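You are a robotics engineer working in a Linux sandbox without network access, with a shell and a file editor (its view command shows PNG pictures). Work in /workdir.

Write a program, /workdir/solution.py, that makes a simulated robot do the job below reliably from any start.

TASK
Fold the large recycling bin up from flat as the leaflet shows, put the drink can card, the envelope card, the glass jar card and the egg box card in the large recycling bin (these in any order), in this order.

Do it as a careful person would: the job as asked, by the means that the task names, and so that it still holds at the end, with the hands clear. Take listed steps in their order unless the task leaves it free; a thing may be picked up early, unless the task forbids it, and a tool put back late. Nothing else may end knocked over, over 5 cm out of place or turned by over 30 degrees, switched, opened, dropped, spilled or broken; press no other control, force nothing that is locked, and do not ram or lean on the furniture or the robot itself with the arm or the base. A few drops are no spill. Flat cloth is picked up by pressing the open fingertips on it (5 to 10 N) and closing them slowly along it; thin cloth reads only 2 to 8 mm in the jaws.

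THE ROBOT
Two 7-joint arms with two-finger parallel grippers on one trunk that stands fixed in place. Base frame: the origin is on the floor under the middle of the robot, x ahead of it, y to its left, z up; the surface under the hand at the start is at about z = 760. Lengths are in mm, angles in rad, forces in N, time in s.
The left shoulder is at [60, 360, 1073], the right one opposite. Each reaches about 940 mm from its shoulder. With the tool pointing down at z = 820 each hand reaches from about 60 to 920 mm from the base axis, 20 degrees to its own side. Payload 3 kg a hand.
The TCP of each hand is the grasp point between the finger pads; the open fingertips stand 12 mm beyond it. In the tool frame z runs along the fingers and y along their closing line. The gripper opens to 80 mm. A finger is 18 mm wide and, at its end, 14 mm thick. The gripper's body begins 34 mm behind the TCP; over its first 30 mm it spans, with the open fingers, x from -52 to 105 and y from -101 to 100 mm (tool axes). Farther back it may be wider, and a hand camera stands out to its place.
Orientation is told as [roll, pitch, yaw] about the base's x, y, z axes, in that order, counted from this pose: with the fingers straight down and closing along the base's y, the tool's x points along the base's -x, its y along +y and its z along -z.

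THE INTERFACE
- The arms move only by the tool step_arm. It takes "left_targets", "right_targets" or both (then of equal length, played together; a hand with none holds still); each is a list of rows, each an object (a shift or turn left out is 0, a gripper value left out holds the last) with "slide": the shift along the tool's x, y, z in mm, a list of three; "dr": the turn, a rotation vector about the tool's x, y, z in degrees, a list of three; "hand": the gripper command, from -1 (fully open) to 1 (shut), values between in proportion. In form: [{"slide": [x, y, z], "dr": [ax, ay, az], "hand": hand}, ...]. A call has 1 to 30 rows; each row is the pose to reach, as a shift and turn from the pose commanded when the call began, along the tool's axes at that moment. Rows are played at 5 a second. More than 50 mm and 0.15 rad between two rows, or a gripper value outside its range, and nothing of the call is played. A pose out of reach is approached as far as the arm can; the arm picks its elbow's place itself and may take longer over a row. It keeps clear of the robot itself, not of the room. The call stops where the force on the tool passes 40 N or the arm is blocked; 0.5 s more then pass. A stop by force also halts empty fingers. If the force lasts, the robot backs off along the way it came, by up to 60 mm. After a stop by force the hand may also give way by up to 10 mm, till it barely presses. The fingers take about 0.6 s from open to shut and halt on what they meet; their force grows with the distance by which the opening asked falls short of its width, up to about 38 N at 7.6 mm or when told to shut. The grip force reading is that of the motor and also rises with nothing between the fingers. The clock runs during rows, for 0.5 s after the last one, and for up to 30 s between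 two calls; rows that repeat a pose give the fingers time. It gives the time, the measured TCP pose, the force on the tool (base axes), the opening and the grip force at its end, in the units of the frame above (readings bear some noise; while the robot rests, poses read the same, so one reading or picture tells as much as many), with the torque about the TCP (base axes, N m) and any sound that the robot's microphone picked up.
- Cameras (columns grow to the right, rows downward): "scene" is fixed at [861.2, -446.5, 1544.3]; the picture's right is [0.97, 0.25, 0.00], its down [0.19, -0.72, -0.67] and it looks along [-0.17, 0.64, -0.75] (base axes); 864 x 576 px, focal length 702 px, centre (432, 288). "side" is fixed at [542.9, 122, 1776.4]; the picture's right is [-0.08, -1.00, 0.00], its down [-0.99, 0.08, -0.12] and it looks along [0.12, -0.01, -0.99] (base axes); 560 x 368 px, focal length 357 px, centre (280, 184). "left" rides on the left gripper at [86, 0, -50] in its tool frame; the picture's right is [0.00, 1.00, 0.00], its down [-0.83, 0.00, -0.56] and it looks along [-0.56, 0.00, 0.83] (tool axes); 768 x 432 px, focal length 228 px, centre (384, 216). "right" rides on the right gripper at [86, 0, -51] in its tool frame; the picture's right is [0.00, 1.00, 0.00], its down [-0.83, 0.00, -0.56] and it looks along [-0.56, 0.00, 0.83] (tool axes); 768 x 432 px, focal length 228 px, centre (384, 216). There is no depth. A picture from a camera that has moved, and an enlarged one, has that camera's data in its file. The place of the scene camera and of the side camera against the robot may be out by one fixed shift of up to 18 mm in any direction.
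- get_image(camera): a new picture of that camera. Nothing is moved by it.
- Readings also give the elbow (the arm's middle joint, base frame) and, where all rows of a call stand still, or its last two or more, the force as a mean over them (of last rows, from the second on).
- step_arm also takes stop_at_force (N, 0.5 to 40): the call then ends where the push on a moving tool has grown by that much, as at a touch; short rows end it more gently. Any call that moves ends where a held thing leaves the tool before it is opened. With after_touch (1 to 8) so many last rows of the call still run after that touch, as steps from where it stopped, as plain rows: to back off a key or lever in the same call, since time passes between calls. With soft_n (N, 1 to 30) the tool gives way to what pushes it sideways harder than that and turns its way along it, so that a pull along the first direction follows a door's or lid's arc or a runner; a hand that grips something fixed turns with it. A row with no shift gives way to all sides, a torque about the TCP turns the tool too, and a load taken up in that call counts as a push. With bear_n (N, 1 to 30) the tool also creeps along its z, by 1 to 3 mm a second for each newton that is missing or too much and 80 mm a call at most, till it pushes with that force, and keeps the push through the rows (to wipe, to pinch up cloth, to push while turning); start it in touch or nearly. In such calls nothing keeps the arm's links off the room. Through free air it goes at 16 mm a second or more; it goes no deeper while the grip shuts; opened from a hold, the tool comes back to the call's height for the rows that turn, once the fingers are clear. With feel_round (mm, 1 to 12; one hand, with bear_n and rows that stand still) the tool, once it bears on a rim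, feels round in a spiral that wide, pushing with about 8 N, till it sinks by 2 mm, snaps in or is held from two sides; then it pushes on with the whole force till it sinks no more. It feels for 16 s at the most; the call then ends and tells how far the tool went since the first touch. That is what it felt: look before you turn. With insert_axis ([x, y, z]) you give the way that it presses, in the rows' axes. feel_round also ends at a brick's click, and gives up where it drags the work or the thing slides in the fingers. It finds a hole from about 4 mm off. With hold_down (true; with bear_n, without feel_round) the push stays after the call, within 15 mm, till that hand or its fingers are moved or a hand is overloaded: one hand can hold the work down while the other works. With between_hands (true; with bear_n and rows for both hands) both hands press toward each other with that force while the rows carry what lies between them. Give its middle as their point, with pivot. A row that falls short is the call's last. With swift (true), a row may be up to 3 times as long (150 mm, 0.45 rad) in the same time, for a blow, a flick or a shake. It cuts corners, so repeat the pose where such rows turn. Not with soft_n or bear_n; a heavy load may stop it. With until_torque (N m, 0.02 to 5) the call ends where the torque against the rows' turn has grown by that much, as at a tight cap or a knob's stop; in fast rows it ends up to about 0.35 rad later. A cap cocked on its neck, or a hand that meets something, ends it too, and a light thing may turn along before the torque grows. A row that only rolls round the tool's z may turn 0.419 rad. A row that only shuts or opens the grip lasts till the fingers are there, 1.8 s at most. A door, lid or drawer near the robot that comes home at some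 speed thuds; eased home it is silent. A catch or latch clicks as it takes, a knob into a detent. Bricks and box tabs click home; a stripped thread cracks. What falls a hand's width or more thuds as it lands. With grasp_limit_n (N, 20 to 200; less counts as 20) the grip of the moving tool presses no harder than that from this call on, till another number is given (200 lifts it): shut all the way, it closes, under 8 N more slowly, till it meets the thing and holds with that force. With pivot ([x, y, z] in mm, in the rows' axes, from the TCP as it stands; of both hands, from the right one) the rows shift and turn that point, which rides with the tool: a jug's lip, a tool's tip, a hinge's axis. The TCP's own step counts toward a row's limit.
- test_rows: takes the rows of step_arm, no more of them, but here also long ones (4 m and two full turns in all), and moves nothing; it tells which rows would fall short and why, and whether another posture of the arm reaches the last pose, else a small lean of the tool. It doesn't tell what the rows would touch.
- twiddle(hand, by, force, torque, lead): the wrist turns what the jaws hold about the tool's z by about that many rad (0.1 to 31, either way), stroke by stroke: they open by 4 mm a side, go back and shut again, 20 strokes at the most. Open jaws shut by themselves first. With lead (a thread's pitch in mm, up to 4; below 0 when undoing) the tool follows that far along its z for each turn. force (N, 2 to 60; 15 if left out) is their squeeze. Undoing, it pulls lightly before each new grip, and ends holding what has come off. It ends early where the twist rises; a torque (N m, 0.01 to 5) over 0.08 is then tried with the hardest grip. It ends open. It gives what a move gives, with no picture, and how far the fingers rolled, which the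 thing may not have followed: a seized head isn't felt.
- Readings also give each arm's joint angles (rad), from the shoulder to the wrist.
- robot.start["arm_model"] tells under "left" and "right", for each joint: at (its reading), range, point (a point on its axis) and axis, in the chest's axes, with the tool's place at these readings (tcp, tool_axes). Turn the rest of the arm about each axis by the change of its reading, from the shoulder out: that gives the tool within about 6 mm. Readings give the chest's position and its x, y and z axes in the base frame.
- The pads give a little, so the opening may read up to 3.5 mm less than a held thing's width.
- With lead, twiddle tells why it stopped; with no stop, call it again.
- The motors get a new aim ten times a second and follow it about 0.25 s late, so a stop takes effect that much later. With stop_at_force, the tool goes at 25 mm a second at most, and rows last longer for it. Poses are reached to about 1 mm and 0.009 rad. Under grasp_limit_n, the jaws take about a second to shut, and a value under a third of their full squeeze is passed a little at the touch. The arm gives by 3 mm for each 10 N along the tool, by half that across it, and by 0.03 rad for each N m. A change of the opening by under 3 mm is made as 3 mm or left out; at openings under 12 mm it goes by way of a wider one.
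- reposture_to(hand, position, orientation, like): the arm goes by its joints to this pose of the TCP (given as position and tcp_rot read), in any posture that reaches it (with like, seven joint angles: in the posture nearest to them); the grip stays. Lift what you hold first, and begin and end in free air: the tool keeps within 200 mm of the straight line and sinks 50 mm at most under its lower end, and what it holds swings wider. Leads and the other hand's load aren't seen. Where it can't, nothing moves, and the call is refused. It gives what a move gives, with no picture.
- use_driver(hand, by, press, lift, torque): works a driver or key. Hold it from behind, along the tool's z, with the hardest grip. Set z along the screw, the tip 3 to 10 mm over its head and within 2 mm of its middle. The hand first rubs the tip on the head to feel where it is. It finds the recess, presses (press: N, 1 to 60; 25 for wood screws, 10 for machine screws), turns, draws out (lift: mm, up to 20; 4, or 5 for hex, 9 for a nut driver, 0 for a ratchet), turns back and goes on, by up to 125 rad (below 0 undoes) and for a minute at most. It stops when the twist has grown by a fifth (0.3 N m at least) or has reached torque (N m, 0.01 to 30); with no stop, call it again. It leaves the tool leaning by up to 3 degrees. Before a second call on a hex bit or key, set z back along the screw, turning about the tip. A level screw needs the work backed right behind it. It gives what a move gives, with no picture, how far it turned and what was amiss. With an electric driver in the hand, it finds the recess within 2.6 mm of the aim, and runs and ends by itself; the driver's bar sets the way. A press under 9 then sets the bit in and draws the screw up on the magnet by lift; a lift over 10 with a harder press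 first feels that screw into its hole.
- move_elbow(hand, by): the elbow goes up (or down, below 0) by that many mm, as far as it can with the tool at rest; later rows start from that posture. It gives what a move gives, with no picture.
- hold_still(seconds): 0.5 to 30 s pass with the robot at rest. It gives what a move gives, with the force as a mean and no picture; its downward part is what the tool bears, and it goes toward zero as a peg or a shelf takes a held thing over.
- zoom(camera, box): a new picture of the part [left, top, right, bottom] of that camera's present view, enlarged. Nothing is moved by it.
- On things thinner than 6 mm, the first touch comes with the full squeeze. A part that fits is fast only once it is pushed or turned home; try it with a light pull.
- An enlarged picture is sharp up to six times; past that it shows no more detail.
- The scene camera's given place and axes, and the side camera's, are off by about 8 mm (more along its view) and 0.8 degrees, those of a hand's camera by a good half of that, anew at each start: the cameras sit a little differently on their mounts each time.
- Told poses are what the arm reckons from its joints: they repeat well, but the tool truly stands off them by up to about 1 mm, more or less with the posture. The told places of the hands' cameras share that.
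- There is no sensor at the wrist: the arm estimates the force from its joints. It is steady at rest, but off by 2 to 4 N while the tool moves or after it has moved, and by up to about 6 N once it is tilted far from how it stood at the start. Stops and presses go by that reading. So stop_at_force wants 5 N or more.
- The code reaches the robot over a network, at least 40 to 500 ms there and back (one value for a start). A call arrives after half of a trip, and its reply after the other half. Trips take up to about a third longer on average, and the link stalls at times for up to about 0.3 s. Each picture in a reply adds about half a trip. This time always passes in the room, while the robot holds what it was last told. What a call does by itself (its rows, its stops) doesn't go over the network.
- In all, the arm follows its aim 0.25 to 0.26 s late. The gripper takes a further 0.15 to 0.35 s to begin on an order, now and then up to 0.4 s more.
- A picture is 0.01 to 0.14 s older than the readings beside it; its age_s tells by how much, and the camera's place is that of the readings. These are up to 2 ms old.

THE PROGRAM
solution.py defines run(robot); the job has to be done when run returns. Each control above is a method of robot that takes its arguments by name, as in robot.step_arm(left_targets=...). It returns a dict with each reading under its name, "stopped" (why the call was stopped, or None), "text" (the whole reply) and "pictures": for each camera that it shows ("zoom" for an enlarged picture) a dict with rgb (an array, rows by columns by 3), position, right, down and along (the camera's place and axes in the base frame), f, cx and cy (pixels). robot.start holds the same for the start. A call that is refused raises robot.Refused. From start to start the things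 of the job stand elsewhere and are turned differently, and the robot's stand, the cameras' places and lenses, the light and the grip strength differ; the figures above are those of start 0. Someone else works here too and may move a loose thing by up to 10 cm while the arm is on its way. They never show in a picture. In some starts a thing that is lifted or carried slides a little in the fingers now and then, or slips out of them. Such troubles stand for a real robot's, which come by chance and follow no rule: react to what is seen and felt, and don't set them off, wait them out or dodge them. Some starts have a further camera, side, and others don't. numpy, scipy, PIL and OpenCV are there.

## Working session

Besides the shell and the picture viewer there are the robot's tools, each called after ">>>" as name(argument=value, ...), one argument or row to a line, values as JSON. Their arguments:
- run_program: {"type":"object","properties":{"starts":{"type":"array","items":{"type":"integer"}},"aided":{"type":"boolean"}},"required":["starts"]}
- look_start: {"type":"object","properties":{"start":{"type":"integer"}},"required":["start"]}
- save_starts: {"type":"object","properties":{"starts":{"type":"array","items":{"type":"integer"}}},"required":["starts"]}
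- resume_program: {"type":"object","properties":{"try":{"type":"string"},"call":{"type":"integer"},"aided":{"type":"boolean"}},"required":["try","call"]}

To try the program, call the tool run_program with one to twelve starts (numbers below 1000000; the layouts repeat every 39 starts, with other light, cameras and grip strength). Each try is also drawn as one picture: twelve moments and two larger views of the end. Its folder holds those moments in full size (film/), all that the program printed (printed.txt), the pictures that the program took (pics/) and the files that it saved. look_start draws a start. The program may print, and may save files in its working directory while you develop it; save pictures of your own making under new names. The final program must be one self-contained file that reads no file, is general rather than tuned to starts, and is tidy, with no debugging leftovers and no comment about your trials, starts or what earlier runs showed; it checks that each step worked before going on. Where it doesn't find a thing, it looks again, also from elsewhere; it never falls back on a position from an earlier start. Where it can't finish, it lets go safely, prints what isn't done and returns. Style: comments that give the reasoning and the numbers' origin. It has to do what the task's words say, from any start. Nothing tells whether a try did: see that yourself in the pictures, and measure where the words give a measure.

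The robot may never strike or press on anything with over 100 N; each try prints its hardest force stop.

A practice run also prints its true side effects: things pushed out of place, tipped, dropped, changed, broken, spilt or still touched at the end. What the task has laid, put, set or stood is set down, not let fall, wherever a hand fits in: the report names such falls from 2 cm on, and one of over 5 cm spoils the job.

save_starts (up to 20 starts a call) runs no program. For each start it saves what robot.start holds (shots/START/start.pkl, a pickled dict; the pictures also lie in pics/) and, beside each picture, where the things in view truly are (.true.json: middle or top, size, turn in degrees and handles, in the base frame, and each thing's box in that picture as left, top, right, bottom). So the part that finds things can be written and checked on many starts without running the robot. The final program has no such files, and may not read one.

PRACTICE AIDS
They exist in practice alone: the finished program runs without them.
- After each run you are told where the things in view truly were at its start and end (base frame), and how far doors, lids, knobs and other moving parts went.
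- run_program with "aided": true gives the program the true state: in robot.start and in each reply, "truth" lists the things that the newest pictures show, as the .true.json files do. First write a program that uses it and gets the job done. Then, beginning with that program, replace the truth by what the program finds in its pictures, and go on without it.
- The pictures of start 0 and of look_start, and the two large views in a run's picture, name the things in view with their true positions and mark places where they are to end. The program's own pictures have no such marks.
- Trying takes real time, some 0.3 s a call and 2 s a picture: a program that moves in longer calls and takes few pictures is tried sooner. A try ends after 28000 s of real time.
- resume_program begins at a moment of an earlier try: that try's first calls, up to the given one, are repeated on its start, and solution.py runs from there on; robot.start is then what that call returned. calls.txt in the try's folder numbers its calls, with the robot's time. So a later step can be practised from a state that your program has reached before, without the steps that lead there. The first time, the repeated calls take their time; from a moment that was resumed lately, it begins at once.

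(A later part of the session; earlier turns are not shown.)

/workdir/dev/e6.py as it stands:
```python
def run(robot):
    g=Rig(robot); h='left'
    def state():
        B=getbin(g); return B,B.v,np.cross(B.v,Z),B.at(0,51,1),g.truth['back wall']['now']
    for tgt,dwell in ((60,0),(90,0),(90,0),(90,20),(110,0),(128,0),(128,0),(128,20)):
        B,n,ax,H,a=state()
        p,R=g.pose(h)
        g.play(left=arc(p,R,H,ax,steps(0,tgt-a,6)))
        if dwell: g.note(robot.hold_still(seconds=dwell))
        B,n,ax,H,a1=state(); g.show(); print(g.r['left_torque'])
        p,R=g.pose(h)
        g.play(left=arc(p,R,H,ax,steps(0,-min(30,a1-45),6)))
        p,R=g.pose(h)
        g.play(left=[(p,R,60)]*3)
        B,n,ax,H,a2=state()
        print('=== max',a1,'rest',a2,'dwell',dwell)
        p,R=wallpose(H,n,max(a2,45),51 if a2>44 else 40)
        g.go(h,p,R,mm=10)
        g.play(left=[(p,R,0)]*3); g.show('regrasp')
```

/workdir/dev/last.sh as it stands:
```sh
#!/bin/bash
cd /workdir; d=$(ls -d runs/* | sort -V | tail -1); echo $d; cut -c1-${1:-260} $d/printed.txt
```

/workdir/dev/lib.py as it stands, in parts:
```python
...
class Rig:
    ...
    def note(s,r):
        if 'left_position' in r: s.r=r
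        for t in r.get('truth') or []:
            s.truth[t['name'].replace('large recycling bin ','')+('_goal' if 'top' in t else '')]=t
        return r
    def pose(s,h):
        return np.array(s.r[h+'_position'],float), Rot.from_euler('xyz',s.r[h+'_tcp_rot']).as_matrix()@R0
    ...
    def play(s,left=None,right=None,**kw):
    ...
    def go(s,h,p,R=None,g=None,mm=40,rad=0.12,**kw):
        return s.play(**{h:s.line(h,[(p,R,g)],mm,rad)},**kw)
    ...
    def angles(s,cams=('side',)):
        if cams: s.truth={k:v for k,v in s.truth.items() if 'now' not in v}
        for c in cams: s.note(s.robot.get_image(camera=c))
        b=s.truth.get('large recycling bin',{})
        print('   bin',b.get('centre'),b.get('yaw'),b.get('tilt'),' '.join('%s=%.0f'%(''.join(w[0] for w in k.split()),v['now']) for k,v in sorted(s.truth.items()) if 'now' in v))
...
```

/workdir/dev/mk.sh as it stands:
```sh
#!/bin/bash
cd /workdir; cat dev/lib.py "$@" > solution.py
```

>>> resume_program(
  try="010_start12",
  call=12,
  aided=true,
)

```text
start 12: the program ran to its end; ended at 158 s after 66 calls; force stops 0; side effects: big bin back is still touched; picture: runs/012_start12/film.png
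truly, at the start (base frame, mm): large recycling bin middle [719.0, 66.0, 761.0], turned 86.0 degrees; drink can card middle [648.0, -216.0, 786.0], turned -61.0 degrees; large recycling bin top [715.0, 66.0, 762.0], turned 86.0 degrees; envelope card middle [694.0, -296.0, 786.0], turned -61.0 degrees; glass jar card middle [708.0, -209.0, 786.0], turned -61.0 degrees; egg box card middle [754.0, -289.0, 786.0], turned -61.0 degrees; sweet wrapper card middle [716.0, -336.0, 786.0], turned -61.0 degrees; large recycling bin right back ear middle [648.0, 166.0, 761.0], turned to -0.0 degrees (shut 90.0, open 0.0); tea bag card middle [671.0, -256.0, 786.0], turned -61.0 degrees; large recycling bin right outer wall middle [726.0, 170.0, 761.0], turned to 0.0 degrees (shut 90.0, open 0.0); large recycling bin back wall middle [640.0, 71.0, 761.0], turned to -0.0 degrees (shut 90.0, open 0.0); large recycling bin right wall top middle [728.0, 201.0, 761.0], turned to -0.0 degrees (shut 90.0, open 0.0); large recycling bin right inner wall middle [730.0, 231.0, 761.0], turned to -0.0 degrees (shut 90.0, open 0.0); glue tube card middle [731.0, -249.0, 786.0], turned -61.0 degrees; card holder middle [707.0, -262.0, 769.0], turned -61.0 degrees; large recycling bin right front ear middle [803.0, 156.0, 761.0], turned to -0.0 degrees (shut 90.0, open 0.0)
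truly, at the end (base frame, mm): large recycling bin middle [668.0, 98.0, 761.0], turned 86.0 degrees; drink can card middle [648.0, -216.0, 786.0], turned -61.0 degrees; large recycling bin top [664.0, 99.0, 762.0], turned 86.0 degrees; envelope card middle [694.0, -296.0, 786.0], turned -61.0 degrees; glass jar card middle [708.0, -209.0, 786.0], turned -61.0 degrees; egg box card middle [754.0, -289.0, 786.0], turned -61.0 degrees; large recycling bin back wall middle [610.0, 102.0, 789.0], turned to 75.8 degrees (shut 90.0, open 0.0); large recycling bin left back ear middle [604.0, 7.0, 787.0], turned to 0.4 degrees (shut 90.0, open 0.0); large recycling bin right back ear middle [617.0, 198.0, 787.0], turned to 0.0 degrees (shut 90.0, open 0.0); large recycling bin left outer wall middle [661.0, -6.0, 761.0], turned to 0.2 degrees (shut 90.0, open 0.0); large recycling bin right outer wall middle [675.0, 203.0, 761.0], turned to 0.2 degrees (shut 90.0, open 0.0); large recycling bin front wall middle [747.0, 93.0, 761.0], turned to 0.7 degrees (shut 90.0, open 0.0); large recycling bin left wall top middle [659.0, -37.0, 761.0], turned to -0.0 degrees (shut 90.0, open 0.0); large recycling bin right wall top middle [677.0, 233.0, 761.0], turned to 0.0 degrees (shut 90.0, open 0.0); large recycling bin left front ear middle [739.0, -2.0, 761.0], turned to 0.3 degrees (shut 90.0, open 0.0); large recycling bin right front ear middle [752.0, 189.0, 761.0], turned to 0.2 degrees (shut 90.0, open 0.0)
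truly, parts that move: large recycling bin right back ear turns from 90 (shut) to 0 (open) degrees: -0 at the start, -0 to -0 on the way, 0 at the end; large recycling bin right outer wall turns from 90 (shut) to 0 (open) degrees: 0 at the start, 0 to 0.2 on the way, 0.2 at the end; large recycling bin back wall turns from 90 (shut) to 0 (open) degrees: -0 at the start, -0 to 127.8 on the way, 75.8 at the end; large recycling bin right wall top turns from 90 (shut) to 0 (open) degrees: -0 at the start, -0 to -0 on the way, 0 at the end; large recycling bin right inner wall turns from 90 (shut) to 0 (open) degrees: -0 at the start, -0 to -0 on the way, 0 at the end; large recycling bin right front ear turns from 90 (shut) to 0 (open) degrees: -0 at the start, -0 to 0.3 on the way, 0.2 at the end; large recycling bin left back ear turns from 90 (shut) to 0 (open) degrees: 0.5 at the start, 0.4 to 0.5 on the way, 0.4 at the end; large recycling bin left outer wall turns from 90 (shut) to 0 (open) degrees: 0 at the start, 0 to 0.5 on the way, 0.2 at the end
.04, 0.03, 0.06]
   bin [653.0, 100.0, 761.0] 86.0 0 bw=52 fw=1 lbe=0 low=0 lwt=0 rbe=0 rfe=0 riw=0 row=0 rwt=0
=== max 89.6 rest 51.5 dwell 20
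regrasp t=91.7 l p=[570.6 106.2 800.8] F=[-0.5 -2.5 -1. ] w=1.5 r p=[ 581.1 -381.3 1079. ] F=[ 0.   1.2 -0.5] w=80.1
   bin [653.0, 100.0, 761.0] 86.0 0 bw=51 fw=1 lbe=0 liw=0 low=0 lwt=0 rbe=0 riw=0 row=0 rwt=0
   bin [652.0, 100.0, 761.0] 86.0 0 bw=110 fw=1 lbe=0 lfe=0 low=0 lwt=0 rbe=0 rfe=0 row=0 rwt=0
 t=94.9 l p=[619.5 102.9 808.8] F=[-0.1  0.2 -0.4] w=1.5 r p=[ 581.1 -381.3 1079.1] F=[ 0.3 -0.4  1. ] w=80.1
[-0.12, 0.02, 0.19]
   bin [656.0, 100.0, 761.0] 86.0 0 bw=58 fw=1 lbe=0 lfe=0 low=0 lwt=0 rbe=0 rfe=0 row=0 rwt=0
=== max 110.3 rest 57.6 dwell 0
regrasp t=103.0 l p=[578.5 105.8 803.1] F=[-0.3 -2.4 -0.8] w=1.5 r p=[ 581.  -381.5 1079.1] F=[0.2 2.  1.4] w=80.1
   bin [656.0, 100.0, 761.0] 86.0 0 bw=58 fw=1 lbe=0 lfe=0 low=0 lwt=0 rbe=0 rfe=0 row=0 rwt=0
   bin [656.0, 99.0, 761.0] 86.0 0 bw=128 fw=1 lbe=0 lfe=0 low=0 lwt=0 rbe=0 rfe=0 row=0 rwt=0
 t=106.5 l p=[635.4 101.9 801. ] F=[0.7 0.4 0.8] w=1.5 r p=[ 581.  -381.2 1079.2] F=[0.3 1.6 2.3] w=80.1
[-0.03, 0.14, 0.12]
   bin [663.0, 98.0, 761.0] 86.0 0 bw=66 fw=1 lbe=0 lfe=0 low=0 lwt=0 rbe=0 rfe=0 row=0 rwt=0
=== max 127.8 rest 66.0 dwell 0
regrasp t=115.5 l p=[592.3 103.5 807. ] F=[ 1.8 -0.1 -2. ] w=1.5 r p=[ 581.  -381.4 1079. ] F=[1.1 0.6 1.2] w=80.1
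   bin [663.0, 99.0, 761.0] 86.0 0 bw=66 fw=1 lbe=0 lfe=0 low=0 lwt=0 rbe=0 rfe=0 row=0 rwt=0
   bin [662.0, 99.0, 761.0] 86.0 0 bw=128 fw=1 lbe=0 lfe=0 low=0 lwt=0 rbe=0 rfe=0 row=0 rwt=0
 t=118.8 l p=[642.1 100.6 801.1] F=[1.1 0.6 1.1] w=1.5 r p=[ 580.9 -381.3 1079.1] F=[-0.6  0.6  0.4] w=80.1
[0.04, 0.09, 0.09]
   bin [667.0, 98.0, 761.0] 86.0 0 bw=70 fw=1 lbe=0 lfe=0 low=0 lwt=0 rbe=0 rfe=0 row=0 rwt=0
=== max 127.7 rest 69.5 dwell 0
regrasp t=126.6 l p=[598.3 103.4 809. ] F=[ 0.9 -1.  -0.7] w=1.5 r p=[ 581.1 -381.3 1079. ] F=[-0.3 -1.1  2.5] w=80.1
   bin [667.0, 98.0, 761.0] 86.0 0 bw=70 fw=1 lbe=0 lfe=0 low=0 lwt=0 rbe=0 rfe=0 row=0 rwt=0
   bin [667.0, 99.0, 761.0] 86.0 0 bw=128 fw=1 lbe=0 lfe=0 low=0 lwt=-0 rbe=0 rfe=0 row=0 rwt=0
 t=150.5 l p=[647.6 100.7 801.4] F=[0.3 0.6 0.7] w=1.5 r p=[ 581.  -381.3 1079. ] F=[-0.1  0.1  0.5] w=80.1
[0.04, 0.07, 0.14]
   bin [668.0, 98.0, 761.0] 86.0 0 bw=76 fw=1 lbe=0 lfe=0 low=0 lwt=-0 rbe=0 rfe=0 row=0 rwt=0
=== max 127.8 rest 75.7 dwell 20
regrasp t=158.4 l p=[604.8 102.5 810.2] F=[ 0.4 -2.2 -2.6] w=1.5 r p=[ 581.1 -381.3 1079. ] F=[1.5 1.8 1.4] w=80.1
```

```bash
cd /workdir; dev/last.sh 70 | grep -v '^\['
```

```text
runs/012_start12
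   bin [652.0, 102.0, 761.0] 87.0 0 bw=38 fw=1 lbe=0 lfe=0 liw=0 low=0
   bin [651.0, 103.0, 761.0] 87.0 0 bw=60 fw=1 lbe=0 lfe=0 low=0 lwt=0
 t=28.8 l p=[583.1 106.7 792.8] F=[ 1.5 -1.4  2.3] w=3.2 r p=[ 581.1 -
   bin [651.0, 103.0, 761.0] 87.0 0 bw=28 fw=1 lbe=0 lfe=0 liw=0 low=0
=== max 60.1 rest 28.3 dwell 0
regrasp t=37.7 l p=[572.9 106.4 790.8] F=[ 0.8 -2.2  0.2] w=1.5 r p=[ 
   bin [654.0, 102.0, 761.0] 87.0 0 bw=44 fw=1 lbe=0 liw=0 low=0 lwt=0
   bin [653.0, 102.0, 761.0] 86.0 0 bw=90 fw=1 lbe=0 lfe=0 low=0 lwt=0
 t=40.4 l p=[602.1 105.7 803.4] F=[ 1.7 -1.9  4.7] w=1.5 r p=[ 580.9 -
   bin [653.0, 103.0, 761.0] 86.0 0 bw=45 fw=1 lbe=0 lfe=0 low=0 lwt=0
=== max 90.1 rest 44.7 dwell 0
regrasp t=50.6 l p=[567.5 106.9 798. ] F=[-0.5 -2.8 -2.9] w=1.5 r p=[ 
   bin [653.0, 101.0, 762.0] 86.0 1 bw=45 fw=1 lbe=0 liw=0 low=0 lwt=0
   bin [653.0, 102.0, 761.0] 86.0 0 bw=90 fw=1 lbe=0 lfe=0 low=0 lwt=0
 t=53.3 l p=[603.  104.8 812. ] F=[-0.4 -0.4 -1.3] w=1.5 r p=[ 580.9 -
   bin [653.0, 102.0, 761.0] 86.0 0 bw=47 fw=1 lbe=0 lfe=0 low=0 lwt=0
=== max 89.9 rest 47.1 dwell 0
regrasp t=60.7 l p=[567.2 108.  799.2] F=[ 0.1 -2.6 -1. ] w=1.5 r p=[ 
   bin [653.0, 101.0, 761.0] 86.0 0 bw=47 fw=1 lbe=0 liw=0 low=0 lwt=0
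   bin [653.0, 101.0, 761.0] 86.0 0 bw=90 fw=1 lbe=0 lfe=0 low=0 lwt=0
 t=84.1 l p=[602.4 105.5 813. ] F=[ 0.1  0.7 -0.1] w=1.2 r p=[ 581.  -
   bin [653.0, 100.0, 761.0] 86.0 0 bw=52 fw=1 lbe=0 low=0 lwt=0 rbe=0
=== max 89.6 rest 51.5 dwell 20
regrasp t=91.7 l p=[570.6 106.2 800.8] F=[-0.5 -2.5 -1. ] w=1.5 r p=[ 
   bin [653.0, 100.0, 761.0] 86.0 0 bw=51 fw=1 lbe=0 liw=0 low=0 lwt=0
   bin [652.0, 100.0, 761.0] 86.0 0 bw=110 fw=1 lbe=0 lfe=0 low=0 lwt=
 t=94.9 l p=[619.5 102.9 808.8] F=[-0.1  0.2 -0.4] w=1.5 r p=[ 581.1 -
   bin [656.0, 100.0, 761.0] 86.0 0 bw=58 fw=1 lbe=0 lfe=0 low=0 lwt=0
=== max 110.3 rest 57.6 dwell 0
regrasp t=103.0 l p=[578.5 105.8 803.1] F=[-0.3 -2.4 -0.8] w=1.5 r p=[
   bin [656.0, 100.0, 761.0] 86.0 0 bw=58 fw=1 lbe=0 lfe=0 low=0 lwt=0
   bin [656.0, 99.0, 761.0] 86.0 0 bw=128 fw=1 lbe=0 lfe=0 low=0 lwt=0
 t=106.5 l p=[635.4 101.9 801. ] F=[0.7 0.4 0.8] w=1.5 r p=[ 581.  -38
   bin [663.0, 98.0, 761.0] 86.0 0 bw=66 fw=1 lbe=0 lfe=0 low=0 lwt=0 
=== max 127.8 rest 66.0 dwell 0
regrasp t=115.5 l p=[592.3 103.5 807. ] F=[ 1.8 -0.1 -2. ] w=1.5 r p=[
   bin [663.0, 99.0, 761.0] 86.0 0 bw=66 fw=1 lbe=0 lfe=0 low=0 lwt=0 
   bin [662.0, 99.0, 761.0] 86.0 0 bw=128 fw=1 lbe=0 lfe=0 low=0 lwt=0
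 t=118.8 l p=[642.1 100.6 801.1] F=[1.1 0.6 1.1] w=1.5 r p=[ 580.9 -38
   bin [667.0, 98.0, 761.0] 86.0 0 bw=70 fw=1 lbe=0 lfe=0 low=0 lwt=0 
=== max 127.7 rest 69.5 dwell 0
regrasp t=126.6 l p=[598.3 103.4 809. ] F=[ 0.9 -1.  -0.7] w=1.5 r p=[
   bin [667.0, 98.0, 761.0] 86.0 0 bw=70 fw=1 lbe=0 lfe=0 low=0 lwt=0 
   bin [667.0, 99.0, 761.0] 86.0 0 bw=128 fw=1 lbe=0 lfe=0 low=0 lwt=-
 t=150.5 l p=[647.6 100.7 801.4] F=[0.3 0.6 0.7] w=1.5 r p=[ 581.  -38
   bin [668.0, 98.0, 761.0] 86.0 0 bw=76 fw=1 lbe=0 lfe=0 low=0 lwt=-0
=== max 127.8 rest 75.7 dwell 20
regrasp t=158.4 l p=[604.8 102.5 810.2] F=[ 0.4 -2.2 -2.6] w=1.5 r p=[
```

```bash
cd /workdir; sed -i 's/for tgt,dwell in .*/for tgt,dwell in ((110,0),(110,30),(110,30),(110,60),(110,120),(110,240)):/; s/if dwell: g.note(robot.hold_still(seconds=dwell))/for _ in range(dwell\/\/30): g.note(robot.hold_still(seconds=30))/' dev/e6.py; sed -i 's/-min(30,a1-45)/-25/' dev/e6.py; cat >> dev/e6.py <<'E'
    p,R=g.pose(h); g.play(left=[(p,R,60)]*3); g.go(h,p+Z*80)
    for k in range(3):
        g.angles(['scene']); print(g.truth['back wall']['now']); g.note(robot.hold_still(seconds=30))
E
dev/mk.sh dev/e6.py
```

```text
(no output)
```

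>>> resume_program(
  try="010_start12",
  call=12,
  aided=true,
)

```text
start 12: the program ran to its end; ended at 682 s after 72 calls; force stops 0; side effects: none; picture: runs/013_start12/film.png
truly, at the start (base frame, mm): large recycling bin middle [719.0, 66.0, 761.0], turned 86.0 degrees; drink can card middle [648.0, -216.0, 786.0], turned -61.0 degrees; large recycling bin top [715.0, 66.0, 762.0], turned 86.0 degrees; envelope card middle [694.0, -296.0, 786.0], turned -61.0 degrees; glass jar card middle [708.0, -209.0, 786.0], turned -61.0 degrees; egg box card middle [754.0, -289.0, 786.0], turned -61.0 degrees; sweet wrapper card middle [716.0, -336.0, 786.0], turned -61.0 degrees; large recycling bin right back ear middle [648.0, 166.0, 761.0], turned to -0.0 degrees (shut 90.0, open 0.0); tea bag card middle [671.0, -256.0, 786.0], turned -61.0 degrees; large recycling bin right outer wall middle [726.0, 170.0, 761.0], turned to 0.0 degrees (shut 90.0, open 0.0); large recycling bin back wall middle [640.0, 71.0, 761.0], turned to -0.0 degrees (shut 90.0, open 0.0); large recycling bin right wall top middle [728.0, 201.0, 761.0], turned to -0.0 degrees (shut 90.0, open 0.0); large recycling bin right inner wall middle [730.0, 231.0, 761.0], turned to -0.0 degrees (shut 90.0, open 0.0); glue tube card middle [731.0, -249.0, 786.0], turned -61.0 degrees; card holder middle [707.0, -262.0, 769.0], turned -61.0 degrees; large recycling bin right front ear middle [803.0, 156.0, 761.0], turned to -0.0 degrees (shut 90.0, open 0.0)
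truly, at the end (base frame, mm): large recycling bin middle [664.0, 103.0, 761.0], turned 87.0 degrees; drink can card middle [648.0, -216.0, 786.0], turned -61.0 degrees; large recycling bin top [660.0, 103.0, 762.0], turned 87.0 degrees; envelope card middle [694.0, -296.0, 786.0], turned -61.0 degrees; glass jar card middle [708.0, -209.0, 786.0], turned -61.0 degrees; egg box card middle [754.0, -289.0, 786.0], turned -61.0 degrees; large recycling bin back wall middle [600.0, 107.0, 786.0], turned to 62.5 degrees (shut 90.0, open 0.0); large recycling bin left back ear middle [596.0, 11.0, 785.0], turned to 0.3 degrees (shut 90.0, open 0.0); large recycling bin right back ear middle [605.0, 202.0, 785.0], turned to 0.0 degrees (shut 90.0, open 0.0); large recycling bin left outer wall middle [658.0, -1.0, 761.0], turned to 0.2 degrees (shut 90.0, open 0.0); large recycling bin right outer wall middle [669.0, 208.0, 761.0], turned to 0.1 degrees (shut 90.0, open 0.0); large recycling bin front wall middle [743.0, 99.0, 761.0], turned to 0.5 degrees (shut 90.0, open 0.0); large recycling bin left wall top middle [657.0, -32.0, 761.0], turned to -0.0 degrees (shut 90.0, open 0.0); large recycling bin right wall top middle [671.0, 238.0, 761.0], turned to -0.0 degrees (shut 90.0, open 0.0); large recycling bin left front ear middle [737.0, 4.0, 761.0], turned to 0.2 degrees (shut 90.0, open 0.0); large recycling bin right front ear middle [746.0, 195.0, 761.0], turned to 0.2 degrees (shut 90.0, open 0.0)
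truly, parts that move: large recycling bin right back ear turns from 90 (shut) to 0 (open) degrees: -0 at the start, -0 to -0 on the way, 0 at the end; large recycling bin right outer wall turns from 90 (shut) to 0 (open) degrees: 0 at the start, 0 to 0.5 on the way, 0.1 at the end; large recycling bin back wall turns from 90 (shut) to 0 (open) degrees: -0 at the start, -0 to 116.6 on the way, 62.5 at the end; large recycling bin right wall top turns from 90 (shut) to 0 (open) degrees: -0 at the start, -0 to -0 on the way, -0 at the end; large recycling bin right inner wall turns from 90 (shut) to 0 (open) degrees: -0 at the start, -0 to -0 on the way, -0 at the end; large recycling bin right front ear turns from 90 (shut) to 0 (open) degrees: -0 at the start, -0 to 0.4 on the way, 0.2 at the end; large recycling bin left back ear turns from 90 (shut) to 0 (open) degrees: 0.5 at the start, 0.3 to 0.5 on the way, 0.3 at the end; large recycling bin left outer wall turns from 90 (shut) to 0 (open) degrees: 0 at the start, 0 to 0.3 on the way, 0.2 at the end
0 rfe=0 row=0 rwt=0
   bin [654.0, 102.0, 761.0] 87.0 0 bw=110 fw=1 lbe=0 lfe=0 low=0 lwt=0 rbe=0 rfe=0 row=0 rwt=0
 t=114.8 l p=[620.9 104.4 808.9] F=[1.9 0.8 2.7] w=1.5 r p=[ 581.1 -381.4 1079.1] F=[0.3 0.  1.9] w=80.1
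[-0.01, 0.23, 0.06]
   bin [657.0, 103.0, 761.0] 87.0 0 bw=62 fw=1 lbe=0 lfe=0 low=0 lwt=0 rbe=0 rfe=0 row=0 rwt=0
=== max 110.2 rest 62.2 dwell 30
regrasp t=122.8 l p=[582.4 106.2 806.4] F=[-0.7 -1.7  0.1] w=1.5 r p=[ 581.  -381.4 1079. ] F=[-0.1  1.6  1.4] w=80.1
   bin [657.0, 103.0, 761.0] 87.0 0 bw=62 fw=1 lbe=0 lfe=0 low=0 lwt=0 rbe=0 rfe=0 row=0 rwt=0
   bin [656.0, 103.0, 761.0] 87.0 0 bw=110 fw=1 lbe=0 lfe=0 low=0 lwt=-0 rbe=0 rfe=0 row=0 rwt=0
 t=187.2 l p=[623.4 104.4 809.2] F=[0.3 1.6 3.5] w=1.5 r p=[ 581.  -381.4 1079.1] F=[-0.3  1.   1.4] w=80.1
[-0.08, 0.14, -0.09]
   bin [659.0, 103.0, 761.0] 87.0 0 bw=62 fw=1 lbe=0 lfe=0 low=0 lwt=-0 rbe=0 rfe=0 row=0 rwt=0
=== max 110.5 rest 62.5 dwell 60
regrasp t=195.1 l p=[584.4 106.3 806.5] F=[ 0.5 -1.7 -1. ] w=1.5 r p=[ 581.1 -381.3 1079. ] F=[0.2 1.5 1.8] w=80.1
   bin [659.0, 103.0, 761.0] 87.0 0 bw=62 fw=1 lbe=0 lfe=0 liw=0 low=0 lwt=-0 rbe=0 row=0 rwt=0
   bin [659.0, 102.0, 761.0] 87.0 0 bw=110 fw=0 lbe=0 lfe=0 low=0 lwt=-0 rbe=0 rfe=0 row=0 rwt=-0
 t=320.8 l p=[626.2 103.5 809. ] F=[0.2 1.7 0.9] w=1.5 r p=[ 581.1 -381.3 1079. ] F=[0.8 1.2 1. ] w=80.1
[-0.17, 0.12, 0.09]
   bin [661.0, 103.0, 761.0] 87.0 0 bw=62 fw=0 lbe=0 lfe=0 low=0 lwt=-0 rbe=0 rfe=0 row=0 rwt=-0
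=== max 110.0 rest 62.5 dwell 120
regrasp t=329.0 l p=[586.3 106.8 806.2] F=[-0.2 -1.5  0. ] w=1.5 r p=[ 581.  -381.4 1079. ] F=[0.5 0.  0.6] w=80.1
   bin [661.0, 104.0, 761.0] 87.0 0 bw=62 fw=0 lbe=0 lfe=0 low=0 lwt=-0 rbe=0 rfe=0 row=0 rwt=-0
   bin [661.0, 104.0, 761.0] 87.0 0 bw=110 fw=0 lbe=0 lfe=0 low=0 lwt=-0 rbe=0 rfe=0 row=0 rwt=-0
 t=577.6 l p=[628.  105.2 809.4] F=[ 0.1  1.9 -0.2] w=1.5 r p=[ 581.  -381.4 1079. ] F=[ 0.8 -0.4  0.6] w=80.1
[-0.25, -0.04, -0.01]
   bin [664.0, 103.0, 761.0] 87.0 0 bw=62 fw=0 lbe=0 lfe=0 low=0 lwt=-0 rbe=0 rfe=0 row=0 rwt=-0
=== max 109.7 rest 62.5 dwell 240
regrasp t=585.6 l p=[590.  106.9 806. ] F=[-1.3 -1.6 -2.6] w=1.5 r p=[ 581.  -381.4 1079. ] F=[-1.5  0.1  1.2] w=80.1
   bin [664.0, 103.0, 761.0] 87.0 0 bw=62 fw=0 lbe=0 lfe=0 low=0 lwt=-0 rbe=0 rfe=0 row=0 rwt=-0
62.5
   bin [664.0, 103.0, 761.0] 87.0 0 bw=62 fw=0 lbe=0 lfe=0 low=0 lwt=-0 rbe=0 rfe=0 row=0 rwt=-0
62.5
   bin [664.0, 103.0, 761.0] 87.0 0 bw=62 fw=0 lbe=0 lfe=0 low=0 lwt=-0 rbe=0 rfe=0 row=0 rwt=-0
62.5
```

```bash
cd /workdir; dev/last.sh 70 | grep -E '===|^[0-9]'
```

```text
=== max 116.6 rest 59.6 dwell 0
=== max 109.5 rest 61.4 dwell 30
=== max 110.2 rest 62.2 dwell 30
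=== max 110.5 rest 62.5 dwell 60
=== max 110.0 rest 62.5 dwell 120
=== max 109.7 rest 62.5 dwell 240
62.5
62.5
62.5
```

```bash
cd /workdir; ls; ls dev runs; cat dev/lib.py
```

```text
dev
pics
runs
shots
solution.py
start0
dev:
e1.py
e2.py
e3.py
e4.py
e5.py
e6.py
geom.py
last.sh
leaf.png
left0.png
left1.png
left2.png
lib.py
mk.sh
right0.png
right1.png
right2.png
scene0.png
scene1.png
scene2.png
sheet.py
side0.png
side1.png
side2.png
summ.py
t.png
top0.png
top1.png
topdown.py
zs.py

runs:
003_start1
004_start12
005_start12
006_start12
007_start12
008_start12
009_start12
010_start12
011_start12
012_start12
013_start12
import numpy as np, math, json
from scipy.spatial.transform import Rotation as Rot
np.set_printoptions(precision=1,suppress=True,linewidth=200)
R0=np.diag([-1.,1,-1])
Z=np.array([0,0,1.])
def rv(axis,deg): 
    a=np.array(axis,float); return Rot.from_rotvec(a/np.linalg.norm(a)*math.radians(deg)).as_matrix()
def down(yaw): return rv(Z,yaw)@R0
class Rig:
    def __init__(s,robot):
        s.robot=robot; s.r=robot.start; s.truth={}
        s.note(robot.start)
    def note(s,r):
        if 'left_position' in r: s.r=r
        for t in r.get('truth') or []:
            s.truth[t['name'].replace('large recycling bin ','')+('_goal' if 'top' in t else '')]=t
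        return r
    def pose(s,h):
        return np.array(s.r[h+'_position'],float), Rot.from_euler('xyz',s.r[h+'_tcp_rot']).as_matrix()@R0
    def force(s,h): return np.array(s.r[h+'_force'])
    def rows(s,h,poses):
        p0,Q=s.pose(h); out=[]
        for w in poses:
            p,R=w[0],w[1]
            d={'slide':[float(x) for x in Q.T@(p-p0)],'dr':[float(x) for x in np.degrees(Rot.from_matrix(Q.T@R).as_rotvec())]}
            if len(w)>2 and w[2] is not None: d['hand']=float(np.clip(1-w[2]/40,-1,1))
            out.append(d)
        return out
    def play(s,left=None,right=None,**kw):
        n=max(len(left or []),len(right or []))
        for i in range(0,n,30):
            a={}
            for h,w in (('left',left),('right',right)):
                if w:
                    w=list(w)+[w[-1]]*(n-len(w))
                    a[h+'_targets']=s.rows(h,w[i:i+30])
            r=s.note(s.robot.step_arm(**a,**kw))
            if r['stopped']: print('STOPPED',r['stopped']); break
        return r
    def line(s,h,ways,mm=40,rad=0.12,start=None):
        p,R=start or s.pose(h); out=[]
        for w in ways:
            q=np.array(w[0],float); Q=R if w[1] is None else w[1]; g=w[2] if len(w)>2 else None
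            v=Rot.from_matrix(R.T@Q).as_rotvec()
            n=max(1,math.ceil(max(np.linalg.norm(q-p)/mm,np.linalg.norm(v)/rad)))
            for k in range(1,n+1): out.append((p+(q-p)*k/n,R@Rot.from_rotvec(v*k/n).as_matrix(),g))
            p,R=q,Q
        return out
    def go(s,h,p,R=None,g=None,mm=40,rad=0.12,**kw):
        return s.play(**{h:s.line(h,[(p,R,g)],mm,rad)},**kw)
    def show(s,tag=''):
        print(tag,'t=%.1f'%s.r['clock'],*['%s p=%s F=%s w=%.1f'%(h[0],s.pose(h)[0],s.force(h),s.r[h+'_width']) for h in('left','right')])
    def angles(s,cams=('side',)):
        if cams: s.truth={k:v for k,v in s.truth.items() if 'now' not in v}
        for c in cams: s.note(s.robot.get_image(camera=c))
        b=s.truth.get('large recycling bin',{})
        print('   bin',b.get('centre'),b.get('yaw'),b.get('tilt'),' '.join('%s=%.0f'%(''.join(w[0] for w in k.split()),v['now']) for k,v in sorted(s.truth.items()) if 'now' in v))
    def zoom_at(s,cam,p,size):
        c=s.robot.start['pictures'].get(cam) or s.pics[cam]
        d=np.array(p)-c['position']; z=d@c['along']; u=c['cx']+c['f']*(d@c['right'])/z; v=c['cy']+c['f']*(d@c['down'])/z
        w=c['f']*size/z/2; H,W=c['rgb'].shape[:2]; hh=w*H/W
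        box=[int(max(0,u-w)),int(max(0,v-hh)),int(min(W,u+w)),int(min(H,v+hh))]
        return s.note(s.robot.zoom(camera=cam,box=box))
def frame(y,z):
    y=np.array(y,float); z=np.array(z,float); return np.column_stack([np.cross(y,z),y,z])
class Bin:
    def __init__(s,c,yaw):
        s.c=np.array([c[0],c[1],760.]); s.R=rv(Z,yaw); s.u=s.R[:,0]; s.v=s.R[:,1]
    def at(s,u,v,z=0): return s.c+s.R@np.array([u,v,z],float)
    def loc(s,p): return s.R.T@(p-s.c)
def getbin(g,cams=('scene',)):
    g.angles(cams)
    b=g.truth['large recycling bin']
    return Bin(b['centre'],b['yaw'])
def arc(p,R,piv,ax,degs,w=None):
    return [(piv+rv(ax,a)@(p-piv),rv(ax,a)@R,w) for a in degs]
def steps(a0,a1,d):
    return np.linspace(a0,a1,max(1,math.ceil(abs(a1-a0)/d))+1)[1:]
def drag(g,h,B,to,yaw,N=6):
    R=frame(B.u,-Z)
    if R[1,1]<0: R=frame(-B.u,-Z)
    g.go(h,B.at(0,0,60),R,80)
    g.go(h,B.at(0,0,17),R,80)
    p,Q=g.pose(h)
    g.play(**{h:[(p,R,80)]*3},bear_n=N)
    p,Q=g.pose(h)
    dy=(yaw-math.degrees(math.atan2(B.u[1],B.u[0]))+90)%180-90
    g.play(**{h:g.line(h,[(np.array([to[0],to[1],p[2]]),rv(Z,dy)@R)],mm=10,rad=0.05)},bear_n=N); g.show('dragged')
    p,Q=g.pose(h); g.go(h,p+Z*80)
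    B=getbin(g)
    if B.v[0]>0: B=Bin(B.c,np.degrees(np.arctan2(-B.u[1],-B.u[0])))
    return B
def wallpose(hinge,n,a,r,off=0,flip=1):
    """tool along a wall raised by a degrees, TCP r from the hinge"""
    a=math.radians(a); d=n*math.cos(a)+Z*math.sin(a); o=n*math.sin(a)-Z*math.cos(a)
    return hinge+d*r+o*off, frame(o*flip,-d)
```

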